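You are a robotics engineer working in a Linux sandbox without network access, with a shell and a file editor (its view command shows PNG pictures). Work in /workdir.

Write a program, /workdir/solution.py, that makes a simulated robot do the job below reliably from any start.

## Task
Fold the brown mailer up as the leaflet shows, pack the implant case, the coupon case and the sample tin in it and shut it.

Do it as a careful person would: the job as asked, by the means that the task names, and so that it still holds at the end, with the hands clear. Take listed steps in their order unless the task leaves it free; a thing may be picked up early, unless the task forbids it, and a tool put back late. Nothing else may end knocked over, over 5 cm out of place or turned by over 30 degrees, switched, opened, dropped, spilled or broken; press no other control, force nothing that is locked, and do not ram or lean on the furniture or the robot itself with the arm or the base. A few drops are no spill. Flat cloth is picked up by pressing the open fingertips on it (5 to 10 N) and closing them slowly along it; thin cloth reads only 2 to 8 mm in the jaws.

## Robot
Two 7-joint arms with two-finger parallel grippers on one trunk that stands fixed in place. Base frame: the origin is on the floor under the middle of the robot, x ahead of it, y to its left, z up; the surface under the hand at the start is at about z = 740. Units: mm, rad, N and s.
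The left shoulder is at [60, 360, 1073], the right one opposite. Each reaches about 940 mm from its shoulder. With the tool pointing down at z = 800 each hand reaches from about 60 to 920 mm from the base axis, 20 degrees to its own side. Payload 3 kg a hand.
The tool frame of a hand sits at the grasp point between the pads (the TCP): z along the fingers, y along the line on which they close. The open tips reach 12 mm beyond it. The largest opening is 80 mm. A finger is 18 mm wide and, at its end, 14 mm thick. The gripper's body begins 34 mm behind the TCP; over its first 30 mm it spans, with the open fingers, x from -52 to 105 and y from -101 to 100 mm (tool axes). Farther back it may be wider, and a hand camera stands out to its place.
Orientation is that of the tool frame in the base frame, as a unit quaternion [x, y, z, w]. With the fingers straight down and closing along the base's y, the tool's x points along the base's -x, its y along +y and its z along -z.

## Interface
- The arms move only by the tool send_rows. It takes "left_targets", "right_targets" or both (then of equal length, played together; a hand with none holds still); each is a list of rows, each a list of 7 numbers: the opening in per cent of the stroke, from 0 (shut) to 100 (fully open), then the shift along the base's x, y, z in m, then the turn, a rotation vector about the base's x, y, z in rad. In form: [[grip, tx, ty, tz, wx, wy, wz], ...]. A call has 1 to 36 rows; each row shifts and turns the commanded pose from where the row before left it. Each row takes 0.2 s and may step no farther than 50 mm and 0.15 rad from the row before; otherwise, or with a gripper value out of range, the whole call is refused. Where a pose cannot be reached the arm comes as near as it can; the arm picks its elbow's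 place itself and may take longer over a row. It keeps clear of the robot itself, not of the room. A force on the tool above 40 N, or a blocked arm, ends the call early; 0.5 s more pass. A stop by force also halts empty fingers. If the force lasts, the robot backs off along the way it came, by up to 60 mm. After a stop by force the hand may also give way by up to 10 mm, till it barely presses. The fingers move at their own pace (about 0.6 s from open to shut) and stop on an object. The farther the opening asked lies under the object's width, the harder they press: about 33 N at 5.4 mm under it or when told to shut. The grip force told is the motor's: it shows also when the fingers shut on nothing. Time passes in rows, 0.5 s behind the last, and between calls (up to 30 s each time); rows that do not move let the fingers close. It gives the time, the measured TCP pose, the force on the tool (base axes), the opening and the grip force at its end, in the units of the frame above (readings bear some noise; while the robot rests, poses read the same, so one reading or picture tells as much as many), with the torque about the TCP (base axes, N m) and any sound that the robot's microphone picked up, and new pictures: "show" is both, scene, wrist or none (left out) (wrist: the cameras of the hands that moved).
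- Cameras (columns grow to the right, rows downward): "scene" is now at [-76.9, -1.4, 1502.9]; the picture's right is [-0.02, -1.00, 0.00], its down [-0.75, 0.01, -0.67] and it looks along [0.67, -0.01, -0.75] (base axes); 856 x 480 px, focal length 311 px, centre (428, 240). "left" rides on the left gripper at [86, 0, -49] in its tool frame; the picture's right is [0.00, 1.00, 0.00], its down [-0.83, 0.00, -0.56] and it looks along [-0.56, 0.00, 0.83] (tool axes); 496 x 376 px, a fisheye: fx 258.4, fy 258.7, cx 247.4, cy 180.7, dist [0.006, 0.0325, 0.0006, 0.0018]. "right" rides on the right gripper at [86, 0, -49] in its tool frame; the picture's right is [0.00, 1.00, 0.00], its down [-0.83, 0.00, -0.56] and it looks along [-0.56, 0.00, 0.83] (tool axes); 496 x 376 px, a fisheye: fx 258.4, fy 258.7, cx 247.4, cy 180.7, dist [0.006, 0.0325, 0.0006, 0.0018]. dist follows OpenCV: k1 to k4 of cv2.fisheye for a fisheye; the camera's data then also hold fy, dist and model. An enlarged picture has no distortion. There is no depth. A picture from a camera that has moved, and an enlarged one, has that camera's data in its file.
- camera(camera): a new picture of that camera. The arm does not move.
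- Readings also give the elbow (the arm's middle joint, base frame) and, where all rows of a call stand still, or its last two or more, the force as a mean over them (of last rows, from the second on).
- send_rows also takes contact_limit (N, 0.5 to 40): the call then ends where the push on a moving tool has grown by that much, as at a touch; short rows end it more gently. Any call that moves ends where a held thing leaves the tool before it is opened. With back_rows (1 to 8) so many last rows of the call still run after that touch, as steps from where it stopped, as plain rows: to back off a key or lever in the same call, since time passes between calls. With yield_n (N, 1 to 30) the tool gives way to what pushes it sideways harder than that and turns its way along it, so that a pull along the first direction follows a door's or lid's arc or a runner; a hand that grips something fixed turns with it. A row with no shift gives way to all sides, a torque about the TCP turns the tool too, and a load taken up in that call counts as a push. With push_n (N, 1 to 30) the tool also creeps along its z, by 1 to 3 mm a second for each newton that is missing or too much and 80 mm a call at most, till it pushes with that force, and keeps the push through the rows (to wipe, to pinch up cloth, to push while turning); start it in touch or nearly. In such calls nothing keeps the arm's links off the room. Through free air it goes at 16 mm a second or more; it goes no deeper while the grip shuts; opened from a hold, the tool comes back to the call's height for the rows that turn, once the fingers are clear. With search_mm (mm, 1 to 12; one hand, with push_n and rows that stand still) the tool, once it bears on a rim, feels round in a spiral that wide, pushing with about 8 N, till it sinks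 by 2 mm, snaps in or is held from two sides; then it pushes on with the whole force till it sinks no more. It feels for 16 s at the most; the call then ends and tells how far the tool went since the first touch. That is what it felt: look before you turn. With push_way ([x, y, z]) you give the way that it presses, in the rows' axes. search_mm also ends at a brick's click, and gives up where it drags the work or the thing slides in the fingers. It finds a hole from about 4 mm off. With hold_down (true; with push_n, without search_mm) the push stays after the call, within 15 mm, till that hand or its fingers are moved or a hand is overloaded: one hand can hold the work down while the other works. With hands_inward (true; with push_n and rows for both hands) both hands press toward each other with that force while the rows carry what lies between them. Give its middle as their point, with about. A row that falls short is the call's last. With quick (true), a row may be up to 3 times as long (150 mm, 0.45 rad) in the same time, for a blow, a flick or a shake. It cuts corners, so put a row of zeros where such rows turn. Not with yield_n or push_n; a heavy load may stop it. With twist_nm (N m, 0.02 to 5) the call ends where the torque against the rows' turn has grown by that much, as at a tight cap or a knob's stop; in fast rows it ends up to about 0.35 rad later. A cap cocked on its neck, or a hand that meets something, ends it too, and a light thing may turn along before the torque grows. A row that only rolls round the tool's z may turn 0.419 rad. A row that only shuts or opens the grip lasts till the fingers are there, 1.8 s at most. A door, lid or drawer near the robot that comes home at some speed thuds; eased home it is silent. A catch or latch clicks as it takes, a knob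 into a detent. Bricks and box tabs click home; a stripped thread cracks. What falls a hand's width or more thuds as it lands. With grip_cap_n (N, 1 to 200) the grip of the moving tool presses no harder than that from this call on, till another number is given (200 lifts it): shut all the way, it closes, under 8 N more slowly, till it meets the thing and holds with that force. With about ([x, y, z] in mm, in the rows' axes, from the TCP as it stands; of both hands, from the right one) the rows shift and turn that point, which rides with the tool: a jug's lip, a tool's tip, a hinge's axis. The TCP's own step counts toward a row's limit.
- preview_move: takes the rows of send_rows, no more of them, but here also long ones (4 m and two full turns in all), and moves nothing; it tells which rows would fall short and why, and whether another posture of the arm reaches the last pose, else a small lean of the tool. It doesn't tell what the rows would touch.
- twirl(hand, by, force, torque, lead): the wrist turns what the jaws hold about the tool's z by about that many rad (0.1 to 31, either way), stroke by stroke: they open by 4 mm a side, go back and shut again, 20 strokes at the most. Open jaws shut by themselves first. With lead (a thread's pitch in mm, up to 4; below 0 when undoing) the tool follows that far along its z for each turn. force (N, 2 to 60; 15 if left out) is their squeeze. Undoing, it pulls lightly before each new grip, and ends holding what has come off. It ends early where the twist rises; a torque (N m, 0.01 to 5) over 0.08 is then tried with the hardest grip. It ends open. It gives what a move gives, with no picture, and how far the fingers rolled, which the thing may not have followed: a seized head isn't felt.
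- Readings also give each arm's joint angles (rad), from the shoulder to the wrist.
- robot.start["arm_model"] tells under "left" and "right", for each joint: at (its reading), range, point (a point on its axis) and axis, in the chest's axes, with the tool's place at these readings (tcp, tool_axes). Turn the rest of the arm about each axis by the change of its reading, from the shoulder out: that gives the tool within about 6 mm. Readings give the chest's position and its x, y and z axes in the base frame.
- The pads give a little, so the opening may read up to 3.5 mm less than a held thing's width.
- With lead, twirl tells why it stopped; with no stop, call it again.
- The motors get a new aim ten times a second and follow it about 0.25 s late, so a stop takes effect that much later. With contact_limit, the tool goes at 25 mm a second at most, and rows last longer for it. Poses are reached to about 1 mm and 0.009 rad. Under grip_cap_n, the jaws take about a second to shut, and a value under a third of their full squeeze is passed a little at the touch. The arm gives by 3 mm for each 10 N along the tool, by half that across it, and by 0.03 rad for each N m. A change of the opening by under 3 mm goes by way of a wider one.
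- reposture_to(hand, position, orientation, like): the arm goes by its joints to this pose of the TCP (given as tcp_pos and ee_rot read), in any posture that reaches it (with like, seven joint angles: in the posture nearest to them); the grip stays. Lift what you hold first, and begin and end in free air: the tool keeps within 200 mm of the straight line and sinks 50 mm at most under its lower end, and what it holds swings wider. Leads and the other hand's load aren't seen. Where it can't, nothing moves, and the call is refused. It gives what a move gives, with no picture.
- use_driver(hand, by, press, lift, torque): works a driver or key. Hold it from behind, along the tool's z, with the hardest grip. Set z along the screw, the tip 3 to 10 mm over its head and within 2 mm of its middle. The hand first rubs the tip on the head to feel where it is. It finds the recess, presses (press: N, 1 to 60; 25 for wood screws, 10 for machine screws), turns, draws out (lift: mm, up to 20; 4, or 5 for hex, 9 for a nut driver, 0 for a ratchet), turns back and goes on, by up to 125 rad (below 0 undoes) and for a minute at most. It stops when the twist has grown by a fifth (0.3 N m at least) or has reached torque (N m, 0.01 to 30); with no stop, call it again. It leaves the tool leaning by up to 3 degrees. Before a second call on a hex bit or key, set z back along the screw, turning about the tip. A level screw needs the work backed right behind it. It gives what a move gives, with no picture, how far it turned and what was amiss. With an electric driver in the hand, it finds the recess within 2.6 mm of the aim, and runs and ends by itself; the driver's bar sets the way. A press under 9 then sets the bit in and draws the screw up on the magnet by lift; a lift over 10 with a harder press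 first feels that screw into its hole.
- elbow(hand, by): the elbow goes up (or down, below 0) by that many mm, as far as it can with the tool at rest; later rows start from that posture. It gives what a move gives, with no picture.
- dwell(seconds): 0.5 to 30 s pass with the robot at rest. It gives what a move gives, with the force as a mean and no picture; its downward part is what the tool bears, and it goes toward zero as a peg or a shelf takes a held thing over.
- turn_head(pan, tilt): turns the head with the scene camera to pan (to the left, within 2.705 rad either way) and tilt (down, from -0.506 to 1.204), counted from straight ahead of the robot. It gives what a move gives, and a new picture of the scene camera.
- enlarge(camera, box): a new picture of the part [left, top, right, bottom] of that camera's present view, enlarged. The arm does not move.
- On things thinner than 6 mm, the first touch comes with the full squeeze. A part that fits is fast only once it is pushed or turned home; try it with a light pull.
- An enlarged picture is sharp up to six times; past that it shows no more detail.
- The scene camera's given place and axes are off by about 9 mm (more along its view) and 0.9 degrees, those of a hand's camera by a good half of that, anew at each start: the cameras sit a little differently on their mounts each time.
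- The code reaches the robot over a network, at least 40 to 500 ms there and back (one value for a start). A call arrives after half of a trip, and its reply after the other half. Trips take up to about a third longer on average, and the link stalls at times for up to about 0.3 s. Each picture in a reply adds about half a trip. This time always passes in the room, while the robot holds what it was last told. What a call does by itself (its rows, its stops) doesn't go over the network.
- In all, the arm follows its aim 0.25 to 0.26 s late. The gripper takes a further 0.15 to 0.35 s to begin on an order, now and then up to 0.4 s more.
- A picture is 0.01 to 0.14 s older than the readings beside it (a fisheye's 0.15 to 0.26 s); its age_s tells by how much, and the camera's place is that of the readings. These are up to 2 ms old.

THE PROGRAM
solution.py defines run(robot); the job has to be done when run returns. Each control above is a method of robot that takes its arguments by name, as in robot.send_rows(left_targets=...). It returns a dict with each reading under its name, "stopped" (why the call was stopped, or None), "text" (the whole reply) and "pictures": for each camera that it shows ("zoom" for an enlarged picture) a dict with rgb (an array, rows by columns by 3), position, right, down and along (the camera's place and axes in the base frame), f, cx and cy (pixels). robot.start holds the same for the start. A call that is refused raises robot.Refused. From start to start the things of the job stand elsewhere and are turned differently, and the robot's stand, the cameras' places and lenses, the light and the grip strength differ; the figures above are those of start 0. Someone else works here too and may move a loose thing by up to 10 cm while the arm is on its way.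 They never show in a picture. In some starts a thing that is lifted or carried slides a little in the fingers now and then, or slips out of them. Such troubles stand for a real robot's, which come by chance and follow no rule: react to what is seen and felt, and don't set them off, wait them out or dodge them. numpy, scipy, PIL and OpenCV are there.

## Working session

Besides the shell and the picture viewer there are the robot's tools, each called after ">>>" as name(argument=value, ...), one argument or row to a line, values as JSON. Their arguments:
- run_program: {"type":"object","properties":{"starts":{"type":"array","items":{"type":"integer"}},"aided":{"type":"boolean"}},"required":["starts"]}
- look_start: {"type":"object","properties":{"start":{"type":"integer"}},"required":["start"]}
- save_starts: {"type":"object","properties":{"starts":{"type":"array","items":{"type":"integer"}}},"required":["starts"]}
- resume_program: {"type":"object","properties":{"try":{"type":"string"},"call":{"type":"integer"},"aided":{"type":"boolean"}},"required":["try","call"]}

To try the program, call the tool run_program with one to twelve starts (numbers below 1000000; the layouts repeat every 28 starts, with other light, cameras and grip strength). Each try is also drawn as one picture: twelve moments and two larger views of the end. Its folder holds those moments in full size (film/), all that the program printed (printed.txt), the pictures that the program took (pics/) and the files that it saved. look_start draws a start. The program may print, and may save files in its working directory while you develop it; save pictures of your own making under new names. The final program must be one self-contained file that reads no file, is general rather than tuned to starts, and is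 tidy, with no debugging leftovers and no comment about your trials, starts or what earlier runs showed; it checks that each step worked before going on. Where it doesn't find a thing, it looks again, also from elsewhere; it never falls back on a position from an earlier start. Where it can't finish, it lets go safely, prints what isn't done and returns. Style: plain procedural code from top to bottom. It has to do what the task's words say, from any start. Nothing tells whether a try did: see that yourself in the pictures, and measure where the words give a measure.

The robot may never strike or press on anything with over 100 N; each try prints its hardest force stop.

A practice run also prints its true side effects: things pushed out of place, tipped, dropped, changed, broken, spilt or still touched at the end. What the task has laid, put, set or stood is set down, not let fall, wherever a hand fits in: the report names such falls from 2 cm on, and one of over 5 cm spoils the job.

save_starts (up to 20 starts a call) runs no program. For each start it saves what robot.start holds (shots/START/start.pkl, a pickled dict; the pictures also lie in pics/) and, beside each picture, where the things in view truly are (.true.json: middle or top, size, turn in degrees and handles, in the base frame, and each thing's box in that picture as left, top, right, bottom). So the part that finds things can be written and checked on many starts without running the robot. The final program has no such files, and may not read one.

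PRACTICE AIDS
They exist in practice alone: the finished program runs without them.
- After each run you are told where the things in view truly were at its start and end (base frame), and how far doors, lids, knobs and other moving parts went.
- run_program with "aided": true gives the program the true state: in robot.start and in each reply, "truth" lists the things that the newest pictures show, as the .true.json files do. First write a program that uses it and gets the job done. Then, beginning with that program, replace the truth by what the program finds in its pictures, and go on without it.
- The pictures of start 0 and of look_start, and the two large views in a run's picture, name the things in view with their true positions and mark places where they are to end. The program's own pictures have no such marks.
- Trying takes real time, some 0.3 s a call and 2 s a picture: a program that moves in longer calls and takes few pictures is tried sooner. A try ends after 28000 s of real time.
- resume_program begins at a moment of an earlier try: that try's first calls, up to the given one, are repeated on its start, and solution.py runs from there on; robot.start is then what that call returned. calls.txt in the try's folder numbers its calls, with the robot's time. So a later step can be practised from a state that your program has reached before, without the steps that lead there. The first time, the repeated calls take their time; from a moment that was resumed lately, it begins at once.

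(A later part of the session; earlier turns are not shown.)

>>> run_program(
  starts=[1,3,4,10],
  aided=true,
)

```text
start 1: the program ran to its end; ended at 872 s after 408 calls; force stops 0; side effects: none; picture: runs/095_start1/film.png
truly, at the start (base frame, mm): brown mailer middle [415.0, 44.0, 741.0], turned -87.0 degrees; implant case middle [334.0, 316.0, 749.0], turned 72.0 degrees; brown mailer inside top [419.0, 45.0, 743.0], turned -87.0 degrees; coupon case middle [433.0, -270.0, 748.0], turned 51.0 degrees; sample tin middle [537.0, -147.0, 749.0], turned -161.0 degrees; brown mailer right inner wall middle [425.0, -158.0, 741.0], turned to -0.0 degrees (shut 90.0, open 0.0); brown mailer right wall top middle [424.0, -121.0, 741.0], turned to -0.0 degrees (shut 90.0, open 0.0); brown mailer right back ear middle [505.0, -64.0, 741.0], turned to 0.0 degrees (shut 90.0, open 0.0); brown mailer right outer wall middle [422.0, -83.0, 741.0], turned to -0.0 degrees (shut 90.0, open 0.0); brown mailer right lid wing middle [590.0, -54.0, 741.0], turned to 0.0 degrees (shut 90.0, open 0.0); brown mailer left lid wing middle [579.0, 160.0, 741.0], turned to 0.0 degrees (shut 90.0, open 0.0); brown mailer left back ear middle [494.0, 161.0, 741.0], turned to 0.0 degrees (shut 90.0, open 0.0); brown mailer right front ear middle [336.0, -72.0, 741.0], turned to -0.0 degrees (shut 90.0, open 0.0); brown mailer tuck flap middle [666.0, 57.0, 741.0], turned to -0.0 degrees (shut 90.0, open 0.0); brown mailer lid middle [585.0, 53.0, 741.0], turned to -0.0 degrees (shut 90.0, open 0.0); brown mailer left inner wall middle [405.0, 247.0, 741.0], turned to -0.0 degrees (shut 90.0, open 0.0)
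truly, at the end (base frame, mm): brown mailer middle [497.0, 4.0, 741.0], turned -92.0 degrees; implant case middle [498.0, 27.0, 752.0], turned -1.0 degrees; brown mailer inside top [501.0, 4.0, 743.0], turned -92.0 degrees; coupon case middle [498.0, -26.0, 751.0], turned -2.0 degrees; sample tin middle [498.0, 21.0, 770.0], turned -132.0 degrees; brown mailer left wall top middle [499.0, 95.0, 810.0], turned to 94.0 degrees (shut 90.0, open 0.0); brown mailer right wall top middle [494.0, -86.0, 810.0], turned to 93.6 degrees (shut 90.0, open 0.0); brown mailer left front ear middle [469.0, 95.0, 776.0], turned to 89.4 degrees (shut 90.0, open 0.0); brown mailer left outer wall middle [500.0, 98.0, 776.0], turned to 89.6 degrees (shut 90.0, open 0.0); brown mailer left inner wall middle [499.0, 91.0, 776.0], turned to 85.4 degrees (shut 90.0, open 0.0); brown mailer right front ear middle [463.0, -85.0, 776.0], turned to 89.4 degrees (shut 90.0, open 0.0); brown mailer right outer wall middle [494.0, -89.0, 776.0], turned to 89.6 degrees (shut 90.0, open 0.0); brown mailer left lid wing middle [504.0, 87.0, 783.0], turned to 89.1 degrees (shut 90.0, open 0.0); brown mailer right inner wall middle [494.0, -82.0, 776.0], turned to 85.8 degrees (shut 90.0, open 0.0); brown mailer right back ear middle [523.0, -87.0, 775.0], turned to 89.4 degrees (shut 90.0, open 0.0); brown mailer right lid wing middle [499.0, -72.0, 784.0], turned to 103.2 degrees (shut 90.0, open 0.0)
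truly, parts that move: brown mailer right inner wall turns from 90 (shut) to 0 (open) degrees: -0 at the start, -0 to 110.2 on the way, 85.8 at the end; brown mailer right wall top turns from 90 (shut) to 0 (open) degrees: -0 at the start, -0.5 to 99.3 on the way, 93.6 at the end; brown mailer right back ear turns from 90 (shut) to 0 (open) degrees: 0 at the start, -3.5 to 141.2 on the way, 89.4 at the end; brown mailer right outer wall turns from 90 (shut) to 0 (open) degrees: -0 at the start, -0.9 to 90.4 on the way, 89.6 at the end; brown mailer right lid wing turns from 90 (shut) to 0 (open) degrees: 0 at the start, -0.1 to 172 on the way, 103.2 at the end; brown mailer left lid wing turns from 90 (shut) to 0 (open) degrees: 0 at the start, -2 to 163.6 on the way, 89.1 at the end; brown mailer left back ear turns from 90 (shut) to 0 (open) degrees: 0 at the start, -2.7 to 140.9 on the way, 89.4 at the end; brown mailer right front ear turns from 90 (shut) to 0 (open) degrees: -0 at the start, -32.2 to 172 on the way, 89.4 at the end
The mailer is folded, packed and shut.

start 3: the program ran to its end; ended at 735 s after 303 calls; force stops 3, the hardest at 40 N; side effects: none; picture: runs/095_start3/film.png
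truly, at the start (base frame, mm): brown mailer middle [482.0, 165.0, 741.0], turned -117.0 degrees; implant case middle [550.0, 508.0, 749.0], turned 137.0 degrees; brown mailer inside top [486.0, 163.0, 743.0], turned -117.0 degrees; coupon case middle [488.0, -122.0, 748.0], turned 92.0 degrees; sample tin middle [522.0, -339.0, 749.0], turned 122.0 degrees; brown mailer left front ear middle [458.0, 304.0, 741.0], turned to -0.0 degrees (shut 90.0, open 0.0); brown mailer front wall middle [406.0, 204.0, 741.0], turned to 0.0 degrees (shut 90.0, open 0.0); brown mailer left outer wall middle [540.0, 279.0, 741.0], turned to -0.0 degrees (shut 90.0, open 0.0); brown mailer left wall top middle [557.0, 313.0, 741.0], turned to -0.0 degrees (shut 90.0, open 0.0); brown mailer left inner wall middle [574.0, 346.0, 741.0], turned to -0.0 degrees (shut 90.0, open 0.0); brown mailer left back ear middle [609.0, 227.0, 741.0], turned to 0.0 degrees (shut 90.0, open 0.0); brown mailer back wall middle [559.0, 126.0, 741.0], turned to -0.0 degrees (shut 90.0, open 0.0); brown mailer right front ear middle [356.0, 103.0, 741.0], turned to -0.0 degrees (shut 90.0, open 0.0); brown mailer right lid wing middle [585.0, -8.0, 741.0], turned to 0.0 degrees (shut 90.0, open 0.0); brown mailer right outer wall middle [424.0, 51.0, 741.0], turned to -0.0 degrees (shut 90.0, open 0.0); brown mailer tuck flap middle [706.0, 51.0, 741.0], turned to -0.0 degrees (shut 90.0, open 0.0)
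truly, at the end (base frame, mm): brown mailer middle [501.0, 37.0, 741.0], turned -94.0 degrees; implant case middle [550.0, 508.0, 749.0], turned 137.0 degrees; brown mailer inside top [505.0, 37.0, 743.0], turned -94.0 degrees; coupon case middle [626.0, -286.0, 748.0], turned 0.0 degrees; sample tin middle [522.0, -339.0, 749.0], turned 122.0 degrees; brown mailer left wall top middle [507.0, 127.0, 811.0], turned to 86.6 degrees (shut 90.0, open 0.0); brown mailer left front ear middle [477.0, 129.0, 775.0], turned to 89.4 degrees (shut 90.0, open 0.0); brown mailer left lid wing middle [606.0, 137.0, 837.0], turned to -0.1 degrees (shut 90.0, open 0.0); brown mailer left outer wall middle [507.0, 130.0, 776.0], turned to 89.6 degrees (shut 90.0, open 0.0); brown mailer right inner wall middle [493.0, -86.0, 831.0], turned to 8.6 degrees (shut 90.0, open 0.0); brown mailer left inner wall middle [507.0, 123.0, 777.0], turned to 92.8 degrees (shut 90.0, open 0.0); brown mailer right wall top middle [492.0, -101.0, 797.0], turned to 56.6 degrees (shut 90.0, open 0.0); brown mailer left back ear middle [538.0, 125.0, 776.0], turned to 89.4 degrees (shut 90.0, open 0.0); brown mailer right lid wing middle [592.0, -77.0, 837.0], turned to -0.2 degrees (shut 90.0, open 0.0); brown mailer right outer wall middle [493.0, -79.0, 768.0], turned to 49.0 degrees (shut 90.0, open 0.0); brown mailer right front ear middle [465.0, -49.0, 775.0], turned to 94.4 degrees (shut 90.0, open 0.0)
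truly, parts that move: brown mailer left front ear turns from 90 (shut) to 0 (open) degrees: -0 at the start, -37.3 to 172 on the way, 89.4 at the end; brown mailer front wall turns from 90 (shut) to 0 (open) degrees: 0 at the start, -5.8 to 151.6 on the way, 88.5 at the end; brown mailer left outer wall turns from 90 (shut) to 0 (open) degrees: -0 at the start, -1.5 to 90.3 on the way, 89.6 at the end; brown mailer left wall top turns from 90 (shut) to 0 (open) degrees: -0 at the start, -0.5 to 98.5 on the way, 86.6 at the end; brown mailer left inner wall turns from 90 (shut) to 0 (open) degrees: -0 at the start, -0 to 109.5 on the way, 92.8 at the end; brown mailer left back ear turns from 90 (shut) to 0 (open) degrees: 0 at the start, -4 to 142.2 on the way, 89.4 at the end; brown mailer back wall turns from 90 (shut) to 0 (open) degrees: -0 at the start, -2.4 to 138.5 on the way, 85.5 at the end; brown mailer right front ear turns from 90 (shut) to 0 (open) degrees: -0 at the start, -37.3 to 172 on the way, 94.4 at the end
Trying to lock the right wall: a move was stopped: stopped in row 6 (left hand): the force on the tool passed its limit at 40 N (the readings are from after the stop); the commanded pose is now the measured one.
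Trying to lock the right wall: a move was stopped: stopped in row 5 (left hand): the force on the tool passed its limit at 40 N (the readings are from after the stop); the commanded pose is now the measured one.
Trying to lock the right wall: a move was stopped: stopped in row 6 (right hand): the force on the tool passed its limit at 40 N (the readings are from after the stop); the commanded pose is now the measured one.
Not done: I could not lock the right wall (a move was stopped: stopped in row 6 (right hand): the force on the tool passed its limit at 40 N (the readings are from after the stop); the commanded pose is now the measured one), nor do the steps after it.

start 4: the program ran to its end; ended at 539 s after 224 calls; force stops 1, the hardest at 40 N; side effects: none; picture: runs/095_start4/film.png
truly, at the start (base frame, mm): brown mailer middle [414.0, 40.0, 741.0], turned -64.0 degrees; implant case middle [417.0, 318.0, 749.0], turned -158.0 degrees; brown mailer inside top [418.0, 41.0, 743.0], turned -64.0 degrees; coupon case middle [356.0, -285.0, 748.0], turned 89.0 degrees; sample tin middle [401.0, -400.0, 749.0], turned -127.0 degrees; brown mailer lid middle [568.0, 113.0, 741.0], turned to -0.0 degrees (shut 90.0, open 0.0); brown mailer back wall middle [492.0, 77.0, 741.0], turned to -0.0 degrees (shut 90.0, open 0.0); brown mailer left lid wing middle [521.0, 210.0, 741.0], turned to 0.0 degrees (shut 90.0, open 0.0); brown mailer tuck flap middle [640.0, 148.0, 741.0], turned to -0.0 degrees (shut 90.0, open 0.0); brown mailer left back ear middle [441.0, 178.0, 741.0], turned to 0.0 degrees (shut 90.0, open 0.0); brown mailer right lid wing middle [614.0, 16.0, 741.0], turned to 0.0 degrees (shut 90.0, open 0.0); brown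 mailer right back ear middle [539.0, -25.0, 741.0], turned to 0.0 degrees (shut 90.0, open 0.0); brown mailer right inner wall middle [502.0, -143.0, 741.0], turned to -0.0 degrees (shut 90.0, open 0.0); brown mailer left outer wall middle [359.0, 155.0, 741.0], turned to -0.0 degrees (shut 90.0, open 0.0); brown mailer right wall top middle [486.0, -110.0, 741.0], turned to -0.0 degrees (shut 90.0, open 0.0); brown mailer right outer wall middle [470.0, -76.0, 741.0], turned to -0.0 degrees (shut 90.0, open 0.0)
truly, at the end (base frame, mm): brown mailer middle [506.0, 69.0, 742.0], turned -83.0 degrees; implant case middle [418.0, 435.0, 749.0], turned -180.0 degrees; brown mailer inside top [510.0, 70.0, 743.0], turned -83.0 degrees; coupon case middle [521.0, -346.0, 748.0], turned 0.0 degrees; sample tin middle [401.0, -400.0, 749.0], turned -127.0 degrees; brown mailer left inner wall middle [483.0, 271.0, 742.0], turned to 0.2 degrees (shut 90.0, open 0.0); brown mailer left wall top middle [487.0, 234.0, 742.0], turned to 0.1 degrees (shut 90.0, open 0.0); brown mailer left front ear middle [463.0, 153.0, 777.0], turned to 93.8 degrees (shut 90.0, open 0.0); brown mailer left outer wall middle [491.0, 196.0, 742.0], turned to -0.0 degrees (shut 90.0, open 0.0); brown mailer left back ear middle [546.0, 171.0, 781.0], turned to 73.4 degrees (shut 90.0, open 0.0); brown mailer left lid wing middle [632.0, 192.0, 802.0], turned to 0.0 degrees (shut 90.0, open 0.0); brown mailer right inner wall middle [530.0, -132.0, 742.0], turned to 0.0 degrees (shut 90.0, open 0.0); brown mailer front wall middle [450.0, 63.0, 775.0], turned to 82.1 degrees (shut 90.0, open 0.0); brown mailer right wall top middle [526.0, -95.0, 742.0], turned to -0.3 degrees (shut 90.0, open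 0.0); brown mailer back wall middle [577.0, 78.0, 770.0], turned to 56.3 degrees (shut 90.0, open 0.0); brown mailer right front ear middle [480.0, -39.0, 777.0], turned to 49.0 degrees (shut 90.0, open 0.0)
truly, parts that move: brown mailer lid turns from 90 (shut) to 0 (open) degrees: -0 at the start, -102.8 to 11.1 on the way, -52.6 at the end; brown mailer back wall turns from 90 (shut) to 0 (open) degrees: -0 at the start, -2.6 to 138.5 on the way, 56.3 at the end; brown mailer left lid wing turns from 90 (shut) to 0 (open) degrees: 0 at the start, -1.4 to 0.1 on the way, 0 at the end; brown mailer tuck flap turns from 90 (shut) to 0 (open) degrees: -0 at the start, -0 to 3.8 on the way, 0.9 at the end; brown mailer left back ear turns from 90 (shut) to 0 (open) degrees: 0 at the start, -3.4 to 143.3 on the way, 73.4 at the end; brown mailer right lid wing turns from 90 (shut) to 0 (open) degrees: 0 at the start, 0 to 0.2 on the way, 0.1 at the end; brown mailer right back ear turns from 90 (shut) to 0 (open) degrees: 0 at the start, -4.3 to 143.1 on the way, 73.1 at the end; brown mailer right inner wall turns from 90 (shut) to 0 (open) degrees: -0 at the start, -0 to 0.5 on the way, 0 at the end
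Trying to fold the right front ear: a move was stopped: stopped in row 10 (right hand): the force on the tool passed its limit at 40 N (the readings are from after the stop); the commanded pose is now the measured one.
Trying to fold the right front ear: the right front ear is not folded in.
Trying to fold the right front ear: a pose was out of reach.
Not done: I could not fold the right front ear (a pose was out of reach), nor do the steps after it.

start 10: the program ran to its end; ended at 79 s after 40 calls; force stops 0; side effects: none; picture: runs/095_start10/film.png
truly, at the start (base frame, mm): brown mailer middle [368.0, -82.0, 741.0], turned -82.0 degrees; implant case middle [516.0, 245.0, 749.0], turned 65.0 degrees; brown mailer inside top [372.0, -82.0, 743.0], turned -82.0 degrees; coupon case middle [310.0, -315.0, 748.0], turned 10.0 degrees; sample tin middle [475.0, -467.0, 749.0], turned -140.0 degrees; brown mailer left lid wing middle [523.0, 46.0, 741.0], turned to 0.0 degrees (shut 90.0, open 0.0); brown mailer left back ear middle [437.0, 40.0, 741.0], turned to 0.0 degrees (shut 90.0, open 0.0); brown mailer left outer wall middle [352.0, 45.0, 741.0], turned to -0.0 degrees (shut 90.0, open 0.0); brown mailer left wall top middle [347.0, 82.0, 741.0], turned to -0.0 degrees (shut 90.0, open 0.0); brown mailer lid middle [537.0, -60.0, 741.0], turned to -0.0 degrees (shut 90.0, open 0.0); brown mailer back wall middle [454.0, -71.0, 741.0], turned to -0.0 degrees (shut 90.0, open 0.0); brown mailer left inner wall middle [342.0, 119.0, 741.0], turned to -0.0 degrees (shut 90.0, open 0.0); brown mailer right inner wall middle [395.0, -283.0, 741.0], turned to -0.0 degrees (shut 90.0, open 0.0); brown mailer tuck flap middle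 [617.0, -49.0, 741.0], turned to -0.0 degrees (shut 90.0, open 0.0); brown mailer right wall top middle [390.0, -247.0, 741.0], turned to -0.0 degrees (shut 90.0, open 0.0); brown mailer left front ear middle [270.0, 18.0, 741.0], turned to -0.0 degrees (shut 90.0, open 0.0)
truly, at the end (base frame, mm): brown mailer middle [368.0, -82.0, 741.0], turned -82.0 degrees; implant case middle [516.0, 245.0, 749.0], turned 65.0 degrees; brown mailer inside top [372.0, -82.0, 743.0], turned -82.0 degrees; coupon case middle [310.0, -315.0, 748.0], turned 10.0 degrees; sample tin middle [475.0, -467.0, 749.0], turned -140.0 degrees; brown mailer right inner wall middle [395.0, -283.0, 741.0], turned to -0.0 degrees (shut 90.0, open 0.0); brown mailer right wall top middle [390.0, -247.0, 741.0], turned to -0.0 degrees (shut 90.0, open 0.0); brown mailer right outer wall middle [385.0, -209.0, 741.0], turned to -0.0 degrees (shut 90.0, open 0.0); brown mailer right back ear middle [467.0, -183.0, 741.0], turned to 0.0 degrees (shut 90.0, open 0.0); brown mailer right front ear middle [299.0, -205.0, 741.0], turned to -0.0 degrees (shut 90.0, open 0.0); brown mailer right lid wing middle [551.0, -167.0, 741.0], turned to 0.0 degrees (shut 90.0, open 0.0); brown mailer left inner wall middle [342.0, 119.0, 741.0], turned to -0.0 degrees (shut 90.0, open 0.0); brown mailer left wall top middle [347.0, 82.0, 741.0], turned to -0.0 degrees (shut 90.0, open 0.0); brown mailer back wall middle [454.0, -71.0, 741.0], turned to -0.0 degrees (shut 90.0, open 0.0); brown mailer front wall middle [283.0, -94.0, 741.0], turned to 0.0 degrees (shut 90.0, open 0.0); brown mailer lid middle [537.0, -60.0, 741.0], turned to -0.0 degrees (shut 90.0, open 0.0)
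truly, parts that move: brown mailer left lid wing turns from 90 (shut) to 0 (open) degrees: 0 at the start, 0 to 0 on the way, 0 at the end; brown mailer left back ear turns from 90 (shut) to 0 (open) degrees: 0 at the start, 0 to 0 on the way, 0 at the end; brown mailer left outer wall turns from 90 (shut) to 0 (open) degrees: -0 at the start, -0 to -0 on the way, -0 at the end; brown mailer left wall top turns from 90 (shut) to 0 (open) degrees: -0 at the start, -0 to -0 on the way, -0 at the end; brown mailer lid turns from 90 (shut) to 0 (open) degrees: -0 at the start, -0 to -0 on the way, -0 at the end; brown mailer back wall turns from 90 (shut) to 0 (open) degrees: -0 at the start, -0 to -0 on the way, -0 at the end; brown mailer left inner wall turns from 90 (shut) to 0 (open) degrees: -0 at the start, -0 to -0 on the way, -0 at the end; brown mailer right inner wall turns from 90 (shut) to 0 (open) degrees: -0 at the start, -0 to -0 on the way, -0 at the end
Trying to slide the blank to the table's edge: a pose was out of reach.
Trying to slide the blank to the table's edge: a pose was out of reach.
Trying to slide the blank to the table's edge: a pose was out of reach.
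Not done: I could not slide the blank to the table's edge (a pose was out of reach), nor do the steps after it.
```

```bash
cd /workdir; W=250 ./lg 095_start10 2 | grep -v item | head -5; W=190 ./lg 095_start4 11 | head -22; W=190 ./lg 095_start3 14 | sed -n 1,42p
```

```text
== step 2 slide the blank to the table's edge call 13 real 26
 share 0.85/439 at 369 -83 -82 err u-1.3 v-0.5 yaw0.2 
#18 lies_under:869 |l [-471.2 126.3 247.3] F[-1.3 0.1 -0.2] w80.1 |r [223.2 -88.8 200.3] F[-1.3 -0.4 0.9] w80 > ["right : row 3 (row 3: the arm would meet the robot's body; short by 6 mm and 0 rad)"]
#19 lies_under:869 |l [-470.5 126.2 247.6] F[0.6 -0.3 -0.6] w80.1 |r [223.6 -88.9 200.1] F[0.2 0.2 0.3] w80 > ["right : row 1 (row 1: the arm would meet the robot's body; short by 40 mm and 0 rad)"]
 !! a pose was out of reach
== step 11 fold the right front ear call 186 real 473
#188 sweep_ear:1220 |l [-197. 1.1 4. ] F[-1. 0.8 0.1] w59.9 |r [97.6 -72.2 69. ] F[1. -0.1 -0.5] w79.7 > ['stopped in row 10 (right hand): the force on the tool passed its limit at 40 N (the
 !! a move was stopped: stopped in row 10 (right hand): the force on the tool passed its limit at 40 N (the readings are from after the stop); the commanded pose is now the measured one
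 share 0.62/368 at 491 0 -90 err u-0.8 v-1.1 yaw-0.3 F=88/93 B=56/56 Lid=-51/-51 eFL=94/97 eBL=74/74 eBR=74/74
#194 sweep_ear:1220 |l [-196.8 0.6 3.9] F[0.8 -0.7 2. ] w59.9 |r [95.9 -71.4 36.6] F[-0.1 1. -0.5] w79.7
#195 sweep_ear:1221 |l [-196.8 0.5 3.9] F[-0.6 1.1 0.9] w59.9 |r [31.7 -36.8 36.7] F[1.5 -0.7 -0.3] w79.8
#196 sweep_ear:1222 |l [-196.8 0.5 3.9] F[0.3 0.6 0.4] w60.1 |r [77.5 -25.9 125.8] F[-0.4 0.5 -0.5] w79.7
#197 fold_front_ear:1237 |l [-196.7 0.6 3.9] F[-0.3 -0.9 2. ] w59.9 |r [124.2 -54.5 39. ] F[0.1 -0.7 0.8] w53.6
#198 fold_front_ear:1238 |l [-196.9 0.6 3.9] F[-0.4 -0.3 1.8] w59.9 |r [63.7 -54.5 38.9] F[1. 0.3 0.4] w53.6
#199 fold_front_ear:1239 |l [-196.8 0.6 3.9] F[-0.4 0.3 0.8] w59.9 |r [62.6 -49.2 38.3] F[0.3 0.8 -0.4] w0
#200 fold_front_ear:1242 |l [-196.8 0.5 3.9] F[-0.5 0.2 0.1] w59.8 |r [64.9 -26. 130.2] F[0.4 0.2 -0.4] w69.7
 share 0.74/317 at 514 56 -80 err u-0.8 v-0.9 yaw0.1 F=87/94 B=56/56 Lid=-52/-52 eFL=94/97 eBL=73/74 eFR=42/97 eBR=73/74
 !! the right front ear is not folded in
 share 0.72/309 at 514 56 -80 err u-1.1 v-0.5 yaw0.1 F=87/94 B=56/56 Lid=-52/-52 eFL=94/97 eBL=73/74 eFR=42/97 eBR=73/74
#207 sweep_ear:1220 |l [-142.8 1.5 3.9] F[-0.5 -0.8 2.2] w59.7 |r [95.8 -72. 35.5] F[-0.2 -0.6 1. ] w79.6
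#208 sweep_ear:1221 |l [-142.9 1.5 3.9] F[0.3 0.1 1.1] w59.7 |r [32.6 -35.7 37.6] F[0.1 1. -0.4] w79.7
#209 sweep_ear:1222 |l [-142.9 1.5 3.9] F[0.1 -0.2 1.6] w59.7 |r [78.1 -24.9 73.2] F[0.5 0.9 -0.2] w79.7 > ['right : row 9 (row 9: the arm would meet the other arm; short by 15 mm and 0 rad)
 !! a pose was out of reach
 !! a pose was out of reach
#212 rise:365 |l [-142.9 1.5 3.9] F[-1. 0.2 1. ] w59.6 |r [78. -24.9 73.1] F[0.1 -0.1 -0.9] w79.7 > ['right : row 1 (row 1: the arm would meet the other arm; short by 25 mm and 0 rad)']
 !! a pose was out of reach
#213 raise_elbow:371 elbow |l [-142.9 1.6 3.9] F[-1.3 0.8 1.2] w59.8 |r [77.6 -25. 73.1] F[-1. -0.3 -0.5] w79.7 > ['right : row 1']
== step 14 lock the left wall call 217 real 577
#219 lock_left_wall:1343 |l [-62.4 -50.9 38.9] F[0.5 0. 4.1] w2.8 |r [95.9 44.5 50.5] F[0.9 -0.8 0.6] w47.6
#220 lock_left_wall:1344 |l [-62.2 -50.7 38.9] F[0.8 0.3 3. ] w2.8 |r [89.7 44.4 50.3] F[-1.2 -1.2 -0.8] w2.6
#221 lock_left_wall:1346 |l [-62.4 -50.9 38.9] F[0.9 0.4 3.4] w2.8 |r [89.6 35.5 48.4] F[-0.7 -0.7 0.9] w2.6
#226 lock_left_wall:1349 |l [-400.1 -69.2 246.9] F[-0.3 0.3 0.5] w27.6 |r [89.3 36. 47.9] F[0.7 -2.6 6.3] w2.6
 share 0.84/322 at 492 -1 -93 err u0.2 v0.4 yaw0.6 F=89/98 B=67/67 Lid=-52/-52 eBL=73/74 eFR=94/97 eBR=89/89 oR=36/37
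#229 stand_side_wall:1292 |l [-259.7 -27.9 51.6] F[-0.3 0.9 0. ] w45.7 |r [90.7 35.9 47.8] F[-0.8 -1.1 8.2] w2.6
#230 stand_side_wall:1293 |l [-127.1 -28. 127.8] F[-0.7 0.1 0.8] w45.7 |r [90.7 36.2 47.8] F[-0.4 -1.7 8.7] w2.6
#231 lock_left_wall:1353 |l [-127.2 -28. 127.8] F[0. -0.4 0.1] w45.7 |r [91. 20.1 37.3] F[1.7 -0.5 5.2] w2.6
#232 lock_left_wall:1354 |l [-127.2 -28.1 127.9] F[-0.6 -0. 0.3] w45.7 |r [90.9 20. 37.1] F[2.7 -2. 10.9] w2.6
#233 roll_side_wall:1305 |l [-75.1 -27.5 74.9] F[-1.3 1.2 1.5] w45.7 |r [90.8 20.1 37. ] F[1.8 -1.7 12. ] w2.6
#234 roll_side_wall:1306 |l [-80.4 -28.3 32.3] F[0.9 -0.1 1.2] w29.7 |r [89.8 20.3 36.9] F[0.5 -2.3 11.9] w2.6
#235 roll_side_wall:1307 |l [-80.4 -28.4 32.3] F[1.3 -0.3 2.6] w29.7 |r [90. 19.8 37.1] F[-1.3 0.9 1.7] w2.6
#236 latch_side_wall:1317 |l [-90.7 -31.6 38.3] F[3.1 1.8 -2.1] w9.6 |r [89.3 19.1 37.3] F[-2.9 -1.9 5.7] w2.7
#237 latch_side_wall:1320 |l [-91. -31.2 33.5] F[0.2 1.4 0. ] w9.3 |r [89.3 19.3 37.3] F[-2.4 -1.2 4.4] w2.7
#238 latch_side_wall:1320 |l [-90.7 -30.9 33. ] F[-1.5 -2. 7.9] w9.3 |r [89.7 19.2 37.3] F[-2.5 -1.2 4.2] w2.5
#239 latch_side_wall:1320 |l [-90.5 -30.8 32.5] F[-2.3 -4.2 16.1] w9.4 |r [89.7 19.2 37.2] F[-2.1 -0.7 4.5] w2.5
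#240 latch_side_wall:1320 |l [-90.4 -30. 30.7] F[-3.4 -4. 23.5] w9.6 |r [90. 19.3 37.2] F[-1.1 -1.2 5.5] w2.5 > ['heard: click']
#241 latch_side_wall:1323 |l [-80.6 -30.6 31.7] F[0.2 -0.8 0.4] w29.5 |r [91.3 20. 37.1] F[1.9 0.8 5.4] w2.5
#242 latch_side_wall:1326 |l [-80.8 -30.8 97. ] F[0.6 -0.3 -0.5] w29.5 |r [91.2 20. 37.1] F[1.5 1. 4.4] w2.5
 share 0.80/399 at 492 -1 -93 err u-0.2 v0.5 yaw0.8 eFL=90/90 oL=90/90 tL=82/81 iL=97/99 eFR=94/97 eBR=85/86 oR=35/36
== step 15 lock the right wall call 251 real 677
#253 press_top:1364 |l [-83.8 0.5 79.6] F[0.5 0.8 0. ] w48.5 |r [401.3 -42.5 248.2] F[-0.6 -1. -0.4] w27.6
#254 press_top:1365 |l [-83.7 0.3 75.1] F[-0.7 -0.7 3.1] w48.2 |r [401.3 -42.6 248.2] F[-0.1 0.3 0.6] w27.6
#255 press_top:1365 |l [-83.7 0.4 75. ] F[-0.6 -2.1 10.2] w48.2 |r [401.3 -42.7 248.3] F[0.3 -0.3 -0.2] w27.6
#257 stand_side_wall:1292 |l [-83.7 0.6 75. ] F[-0.4 -1.7 10.6] w48.2 |r [260.1 -0.2 51.4] F[-0.1 0.5 0.2] w45.5
#258 stand_side_wall:1293 |l [-83.8 0.8 75. ] F[-0.4 -1.9 9.8] w48.2 |r [127.3 0.1 129.2] F[1. -0.4 -0.5] w45.4
#259 roll_side_wall:1305 |l [-83.7 1. 74.9] F[1. -1.2 9.9] w48.2 |r [74.6 0.7 74.3] F[0.3 0.7 0.8] w45.5
#260 roll_side_wall:1306 |l [-84.2 1.4 75.2] F[-0.2 -0.1 1.8] w48.3 |r [74.9 0.5 55.4] F[0.4 0.8 0.1] w38.2 > ['stopped in row 6 (left hand): the force on the tool passed its limit at 40 N (
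 !! a move was stopped: stopped in row 6 (left hand): the force on the tool passed its limit at 40 N (the readings are from after the stop); the commanded pose is now the measured one
 share 0.65/386 at 497 24 -93 err u0.3 v0 yaw0.3 eFL=89/90 eBL=89/90 oL=90/90 tL=84/81 iL=96/99 eFR=93/97 oR=50/43 tR=54/0 iR=8/0
#269 press_top:1364 |l [-83.3 0.2 79.3] F[0.1 -0.3 0.5] w48.3 |r [427.5 -42.3 247.9] F[0. 0. -0.5] w29.3
#270 press_top:1365 |l [-83.3 0.4 75.3] F[1.3 -0.2 2.1] w48.3 |r [427.5 -42.2 247.9] F[0.8 0.1 0.2] w29.3
#271 press_top:1365 |l [-83.3 0.4 75.1] F[0.6 -2.4 11.3] w48.3 |r [427.5 -42.4 247.9] F[0.1 0.1 0. ] w29.3
#273 stand_side_wall:1292 |l [-83.4 0.6 75.1] F[0.2 -3.4 10.1] w48.3 |r [252. -0.4 66.5] F[0.4 -0.1 1.2] w46.2
#274 stand_side_wall:1293 |l [-83.4 0.7 75.1] F[0.7 -1.7 10.4] w48.3 |r [128.1 0.3 128.8] F[-0.4 0.3 -0.2] w46.2
#275 roll_side_wall:1305 |l [-83.4 0.8 75.1] F[0.5 0.4 8.3] w48.3 |r [75. 0.6 74.5] F[0.6 -0.9 2.3] w46.3
#276 roll_side_wall:1306 |l [-83.8 1.3 75.2] F[0.1 0.7 1.2] w48.3 |r [73.4 1. 70.1] F[-1.4 0. 4.5] w40.3 > ['stopped in row 5 (left hand): the force on the tool passed its limit at 40 N (the
 !! a move was stopped: stopped in row 5 (left hand): the force on the tool passed its limit at 40 N (the readings are from after the stop); the commanded pose is now the measured one
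 share 0.67/387 at 500 36 -94 err u0.4 v0.2 yaw0.3 eFL=89/90 eBL=89/90 oL=90/90 tL=87/81 iL=93/99 eFR=92/97 oR=50/48 tR=56/0 iR=9/0
#286 press_top:1364 |l [-83.1 -0.2 80. ] F[0.1 -0.6 0.7] w48.3 |r [440.3 -36.9 247.5] F[-1.1 0.8 0.5] w29.6
#287 press_top:1365 |l [-83.7 -0.1 75.2] F[0.1 -0.5 3.1] w48.3 |r [440.3 -36.9 247.5] F[-0.2 -0. -0.6] w29.6
```

```bash
cd /workdir; wc -l src/*.py; cat src/a_base.py
```

```text
  448 src/a_base.py
  282 src/b_vision.py
  232 src/c_items.py
  517 src/d_steps.py
   61 src/e_run.py
   83 src/hook.py
   19 src/t1.py
 1642 total
"""Fold the brown mailer, pack the two cases and the tin in it, and shut it.

Lengths are in mm and angles in degrees. The box frame stands on the table under the middle of
the mailer's base: u to the right, v toward the lid, z up. A fold angle is 0 where the card is flat.
A pose of a hand is (position, rotation, opening in mm or None, longest step per row).
"""
import re

import cv2
import numpy as np
from scipy.optimize import least_squares
from scipy.spatial.transform import Rotation as Rot

TABLE = 740.0           # height of the table top
TIP = 12.3              # from the TCP to the fingertips
TRAVEL = 240.0          # height over the table at which a hand changes its posture
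SIDE = {'left': -1, 'right': 1}
OTHER = {'left': 'right', 'right': 'left'}
DOWN = Rot.from_quat([0, 1, 0, 0])
ITEMS = {'implant case': (82, 54, 18), 'coupon case': (66, 44, 17), 'sample tin': (52, 52, 18)}

S = {}                  # the robot, its last readings and what has been measured of the room
BOX = {}                # the mailer: x, y, yaw and the fold angle of each panel


class Trouble(Exception):
    """A step did not come out as it should."""


def require(condition, complaint):
    if not condition:
        raise Trouble(complaint)


def vec(*values):
    return np.array(values, float)


def cos(angle):
    return np.cos(np.radians(angle))


def sin(angle):
    return np.sin(np.radians(angle))


def spin(axis, angle):
    return Rot.from_euler(axis, angle, degrees=True)


def rodrigues(axis, radians):
    x, y, z = axis
    cross = np.array([[0, -z, y], [z, 0, -x], [-y, x, 0]])
    return np.eye(3) + np.sin(radians) * cross + (1 - np.cos(radians)) * cross @ cross


# ---------------------------------------------------------------- the mailer's shape

def rectangle(u0, u1, v0, v1):
    return [(u0, v0), (u1, v0), (u1, v1), (u0, v1)]


def cut_panels():
    """Each panel of the flat blank: its parent, a point and the axis of its crease, its outline."""
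    tuck = [(76.7, 220), (76.7, 262), (74, 272), (67, 279.3), (57, 282)]
    ear = [(90, 54), (137.4, 54), (137.4, 103), (113, 117), (90, 118)]
    wing = [(82, 122), (100, 125), (116, 133), (131, 146), (142.3, 163), (142.3, 192), (82, 212.5)]
    inner = [(169.3, -48.3), (236, -45.5), (236, 45.5), (169.3, 48.3)]
    panels = {'base': (None, None, None, rectangle(-93.5, 93.5, -51.5, 51.5)),
              'front': ('base', (0, -51.5), (-1, 0), rectangle(-90, 90, -120.5, -51.5)),
              'back': ('base', (0, 51.5), (1, 0), rectangle(-90, 90, 51.5, 120.5)),
              'lid': ('back', (0, 120.5), (1, 0), rectangle(-82, 82, 120.5, 220)),
              'tuck': ('lid', (0, 220), (1, 0), tuck + [(-u, v) for u, v in tuck[::-1]])}
    for side, s in SIDE.items():
        for name, parent, crease, outline in (
                ('front ear', 'front', 90, [(u, -v) for u, v in ear]),
                ('back ear', 'back', 90, ear),
                ('wing', 'lid', 82, wing),
                ('wall', 'base', 93.5, rectangle(93.5, 162.5, -52.5, 52.5)),
                ('strip', side + ' wall', 162.5, rectangle(162.5, 169.3, -50, 50)),
                ('inner wall', side + ' strip', 169.3, inner)):
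            panels[f'{side} {name}'] = parent, (s * crease, 0), (0, -s), [(s * u, v) for u, v in outline]
    return panels


PANELS = cut_panels()
FOLDS = list(PANELS)[1:]


def frames(angles):
    """For each panel, the rotation and shift that take it from the flat blank to its folded place."""
    out = {'base': (np.eye(3), np.zeros(3))}
    for name in FOLDS:
        parent, point, axis, _ = PANELS[name]
        fold, point = rodrigues((*axis, 0), np.radians(angles.get(name, 0))), vec(*point, 1.5)
        rotation, shift = out[parent]
        out[name] = rotation @ fold, shift + rotation @ (point - fold @ point)
    return out


def on_panel(name, u, v, angles, depth=1.5):
    """Where a point of the flat blank lies in the box frame; depth 0 is the card's outer face."""
    rotation, shift = frames(angles)[name]
    return rotation @ vec(u, v, depth) + shift


def heading():
    return spin('z', BOX['yaw'])


def world(u, v, z):
    return vec(BOX['x'], BOX['y'], TABLE) + heading().apply([u, v, z])


def in_box(point):
    return heading().inv().apply(point - world(0, 0, 0))


# ---------------------------------------------------------------- the arms' postures

def read_arm_models(start):
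    chest, origin = np.array(start['chest axes']).T, vec(*start['chest position'])
    S['arm'] = {}
    for hand in SIDE:
        model = start['arm_model'][hand]
        axes = np.array(model['axis']) @ chest.T
        S['arm'][hand] = {'at': vec(*model['at']), 'range': np.array(model['range']),
                          'points': np.array(model['point']) @ chest.T + origin,
                          'axes': axes / np.linalg.norm(axes, axis=1)[:, None],
                          'tcp': chest @ model['tcp'] + origin,
                          'tool': chest @ np.array(model['tool_axes']).T}


def forward(hand, joints):
    """The joints' points and axes and the tool's place and axes at these joint angles."""
    arm = S['arm'][hand]
    rotation, shift, points, axes = np.eye(3), np.zeros(3), [], []
    for point, axis, change in zip(arm['points'], arm['axes'], joints - arm['at']):
        points.append(rotation @ point + shift)
        axes.append(rotation @ axis)
        turn = rodrigues(axis, change)
        rotation, shift = rotation @ turn, shift + rotation @ (point - turn @ point)
    return np.array(points), np.array(axes), rotation @ arm['tcp'] + shift, rotation @ arm['tool']


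def inverse(hand, position, rotation, joints, swivel):
    """Joint angles for a pose with the elbow swung outward by swivel, or None."""
    low, high = S['arm'][hand]['range'].T
    for _ in range(40):
        points, axes, tcp, tool_axes = forward(hand, joints)
        line = (points[4] - points[0]) / np.linalg.norm(points[4] - points[0])
        level = np.cross([0, 0, 1], line) / np.hypot(*line[:2])
        elbow = points[3] - points[0]
        out, up = -SIDE[hand] * level, np.cross(line, level)
        a, b = elbow @ out, elbow @ up
        swing = np.cross(axes[:3], elbow) @ (b * out - a * up) / (a * a + b * b)
        error = np.r_[(position - tcp) / 300, Rot.from_matrix(rotation.as_matrix() @ tool_axes.T).as_rotvec(),
                      np.radians(swivel) - np.arctan2(a, b)]
        if np.abs(error).max() < 2e-3:
            return joints
        jacobian = np.vstack([np.cross(axes, tcp - points).T / 300, axes.T, np.r_[swing, 0, 0, 0, 0]])
        change = jacobian.T @ np.linalg.solve(jacobian @ jacobian.T + 1e-3 * np.eye(7), error)
        joints = np.clip(joints + change / max(1, 2 * np.abs(change).max()), low, high)
    return None


def arm_balls(hand, joints):
    """Balls (x, y, z, radius) that fill the arm from the shoulder to the gripper."""
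    points, _, tcp, tool_axes = forward(hand, joints)
    back = -tool_axes[:, 2]
    links = [(points[1], points[3], 65), (points[3], points[4], 62), (points[4], tcp + 207 * back, 58),
             (tcp + 250 * back, tcp + 130 * back, 52)]
    return np.array([[*point, radius] for a, b, radius in links for point in np.linspace(a, b, 8)])


def postures(hand, position, rotation):
    """Postures that reach a pose; first those far from the joints' ends and from the other arm."""
    low, high = S['arm'][hand]['range'].T
    others = arm_balls(OTHER[hand], vec(*reading(OTHER[hand], 'joint angles')))
    found = []
    for swivel in range(0, 60, 10):
        for roll in (-2.4, -0.8, 0.8):
            q = inverse(hand, position, rotation, vec(0.2, 0.3, 0.2, 2.0, 0, 1.0, roll), swivel)
            if q is None or any(np.abs(q - known).max() < 0.1 for _, known in found):
                continue
            balls = arm_balls(hand, q)[:, None]
            room = (np.linalg.norm(balls[..., :3] - others[:, :3], axis=2) - balls[..., 3] - others[:, 3]).min()
            cramp = np.maximum(0, 0.6 - np.minimum(q - low, high - q))
            cost = (((swivel - 25) / 60) ** 2 + 4 * cramp @ cramp + 0.05 * (q[0] ** 2 + q[2] ** 2 + q[4] ** 2)
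                    + 2 * max(0, 0.3 - q[5]) + max(0, 40 - room) / 40)
            found.append((cost, q))
    return [q for _, q in sorted(found, key=lambda entry: entry[0])]


# ---------------------------------------------------------------- moving the hands

def call(control, **arguments):
    reply = getattr(S['robot'], control)(**arguments)
    if 'left_tcp_pos' in reply:
        S['reply'] = reply
    return reply


def reading(hand, name):
    return S['reply'][f'{hand}_{name}']


def measured(hand):
    return vec(*reading(hand, 'tcp_pos')), Rot.from_quat(reading(hand, 'ee_rot'))


def force(hand):
    return heading().inv().apply(reading(hand, 'contact_force'))


def width(hand):
    return reading(hand, 'grip_width')


def tip_height(hand):
    position, rotation = measured(hand)
    return position[2] + rotation.apply([0, 0, TIP])[2] - TABLE


def take_aim_from_readings(hand):
    """The commanded pose is the measured one less what the arm gives under its load."""
    position, rotation = measured(hand)
    load, axis = vec(*reading(hand, 'contact_force')), rotation.apply([0, 0, 1])
    if np.linalg.norm(load) >= 2:
        position = position - 0.15 * (load + axis * (load @ axis))
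    S['aim'][hand] = position, rotation


def pose(position, rotation, opening=None):
    return position, rotation, opening, 45


def here(hand, opening=None):
    return pose(*S['aim'][hand], opening)


def paced(step, *poses):
    return [(*p[:3], step) for p in poses]


def opened(p, opening):
    return p[0], p[1], opening, p[3]


def shifted(p, u=0, v=0, z=0):
    return (p[0] + heading().apply([u, v, z]), *p[1:])


def drawn_back(p, distance):
    return (p[0] - p[1].apply([0, 0, distance]), *p[1:])


def swung(p, point, axis, angle):
    """The pose turned about an axis through a point, both in the box frame."""
    turn, centre = Rot.from_rotvec(np.radians(angle) * heading().apply(axis)), world(*point)
    return (centre + turn.apply(p[0] - centre), turn * p[1], *p[2:])


def tool(camera=-90, lean_u=0, lean_v=0):
    """Fingers down, the hand camera toward an azimuth of the box frame, the wrist leaning along u and v."""
    return heading() * spin('x', -lean_v) * spin('y', lean_u) * spin('z', camera - 180) * DOWN


def side_tool(hand, lean_out=0, lean_v=0):
    """Fingers down and closing along v, the camera on the hand's own side."""
    return tool(0 if hand == 'right' else 180, SIDE[hand] * lean_out, lean_v)


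def tips_at(point, rotation, opening=None):
    """The pose that puts the middle between the fingertips at a point of the box frame."""
    return pose(world(*point) - rotation.apply([0, 0, TIP]), rotation, opening)


def pad_at(point, rotation, toward, depth, opening=80):
    """The pose in which the finger on the side `toward` touches a point, depth from its tip."""
    side = np.sign(rotation.apply([0, 1, 0]) @ heading().apply([*toward, 0]))
    return pose(world(*point) - rotation.apply([0, side * opening / 2, TIP - depth]), rotation, opening)


def clearance(p):
    """How high over the table the gripper's body stays in a pose."""
    corners = [(x, y, -34) for x in (-25, 25) for y in (-101, 101)] + [(105, -21, -35), (105, 21, -35)]
    return (p[0] + p[1].apply(corners))[:, 2].min() - TABLE


def cut_into_rows(hand, poses):
    rows, (position, rotation) = [], S['aim'][hand]
    for goal, goal_rotation, opening, step in poses:
        turn = (goal_rotation * rotation.inv()).as_rotvec()
        count = max(1, int(np.ceil(max(np.linalg.norm(goal - position) / step, np.linalg.norm(turn) / 0.14))))
        for share in np.arange(1, count + 1) / count:
            rows.append((position + (goal - position) * share, Rot.from_rotvec(turn * share) * rotation, opening))
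        position, rotation = goal, goal_rotation
    return rows


def play(paths, **options):
    """Take one hand or both through their poses. Returns the last reply."""
    paths = {hand: cut_into_rows(hand, poses) for hand, poses in paths.items()}
    total, done = max(map(len, paths.values())), 0
    while done < total:
        count, targets = min(36, total - done), {}
        for hand, path in paths.items():
            rows = targets[hand + '_targets'] = []
            for index in range(done, done + count):
                position, rotation, opening = path[min(index, len(path) - 1)]
                if opening is not None:
                    S['opening'][hand] = float(np.clip(opening, 0, 80))
                last, last_rotation = S['aim'][hand]
                rows.append([S['opening'][hand] / 0.8, *((position - last) / 1000).tolist(),
                             *(rotation * last_rotation.inv()).as_rotvec().tolist()])
                S['aim'][hand] = position, rotation
        reply = call('send_rows', **targets, **options)
        for hand in paths:
            astray = np.linalg.norm(measured(hand)[0] - S['aim'][hand][0]) > 12
            if reply['stopped'] or 'push_n' in options or 'out of reach' in reply['text'] or astray:
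                take_aim_from_readings(hand)
        if reply['stopped'] and 'left the tool' in reply['text'] and not S['carrying']:
            row = re.search(r'stopped in row (\d+)', reply['text'])
            done += int(row.group(1)) if row else count
            continue
        if reply['stopped'] and 'contact_limit' in options:
            break
        require(not reply['stopped'], f"a move was stopped: {reply['stopped']}")
        short = re.findall(r'row (\d+): [^;]*; short by ([\d.]+) mm and ([\d.]+) rad', reply['text'])
        if 'out of reach' in reply['text']:
            require(short and all(float(mm) < 7 and float(rad) < 0.06 for _, mm, rad in short), 'a pose was out of reach')
            count = min(int(row) for row, _, _ in short)
        done += count
    return reply


def move(hand, poses, **options):
    return play({hand: poses}, **options)


def grip(hand, opening, rows=4):
    return move(hand, [here(hand, opening)] * rows)


def lifted(hand, height):
    """The path straight up to a height of the TCP over the table."""
    return paced(30, shifted(here(hand), z=max(0, TABLE + height - S['aim'][hand][0][2])))


def try_move(hand, poses):
    try:
        move(hand, poses)
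    except Trouble:
        return False
    return True


def rise(hand):
    """Go up to the height for travelling. A cramped arm raises its elbow, and then slants ahead and to its own side."""
    for slant in (0, 0, 50, 70):
        (x, y, z), rotation = S['aim'][hand]
        if z > TABLE + TRAVEL - 15:
            return
        if not try_move(hand, paced(30, pose(vec(x + slant, y - SIDE[hand] * slant, TABLE + TRAVEL), rotation))):
            raise_elbow(hand, 100)


def raise_elbow(hand, by):
    try:
        call('elbow', hand=hand, by=by)
    except S['robot'].Refused:
        pass
    take_aim_from_readings(hand)


def travel(hand, goal, aside=0):
    """Rise, go in a good posture to a place over a pose, and return the path down to it.

    The place lies by aside toward the hand's own side, and farther if the other arm is in the way.
    """
    if S['holds'][hand]:
        let_go(hand)
    rise(hand)
    x, y, z = goal[0]
    for offset in (aside, aside + 70):
        position, rotation = vec(x, y - SIDE[hand] * offset, max(z, TABLE + TRAVEL)), goal[1]
        for like in [{'like': q.tolist()} for q in postures(hand, position, rotation)[:3]] + [{}]:
            try:
                call('reposture_to', hand=hand, position=position.tolist(), orientation=rotation.as_quat().tolist(), **like)
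            except S['robot'].Refused:
                continue
            if np.linalg.norm(measured(hand)[0] - position) < 8:
                S['aim'][hand] = position, rotation
                return [here(hand, goal[2])] * 2 + paced(35, goal)
            take_aim_from_readings(hand)
    raise Trouble(f'the {hand} hand found no way to its place')


def push_down(hand, newtons, **options):
    for _ in range(4):
        move(hand, [here(hand)] * 5, push_n=newtons, push_way=[0, 0, -1], **options)
        if force(hand)[2] > 0.6 * newtons:
            return
    raise Trouble(f'the {hand} hand found nothing to press on')


def hold_down(hand, newtons, touching=False):
    if not touching:
        push_down(hand, 3)
    push_down(hand, newtons, hold_down=True)


def ease(hand, newtons=1):
    move(hand, [here(hand)] * 4, push_n=newtons, push_way=[0, 0, -1])


def let_go(hand):
    """End a press or a pinch without dragging what the fingers touch."""
    S['holds'][hand] = None
    if force(hand)[2] > 4:
        ease(hand)
    if width(hand) > 1.5 and reading(hand, 'finger_force') > 5:
        grip(hand, width(hand) + 25)
    if tip_height(hand) < 110:
        try_move(hand, [shifted(here(hand), z=z) for z in (1.5, 4.5, 12.5)])


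def rest(hand):
    """Put a hand where it hides nothing on the table."""
    place = vec(430, -SIDE[hand] * 400, TABLE + TRAVEL + 20)
    if np.linalg.norm(measured(hand)[0] - place) > 8:
        let_go(hand)
        travel(hand, pose(place, DOWN))


def rest_both(keep=()):
    """Take the free hand away first and then the one that holds, unless its hold is one to keep."""
    first, second = sorted(SIDE, key=lambda name: S['holds'][name] is not None)
    try:
        rest(first)
    except Trouble:
        rest(second)
        rest(first)
    if S['holds'][second] not in keep:
        rest(second)
```

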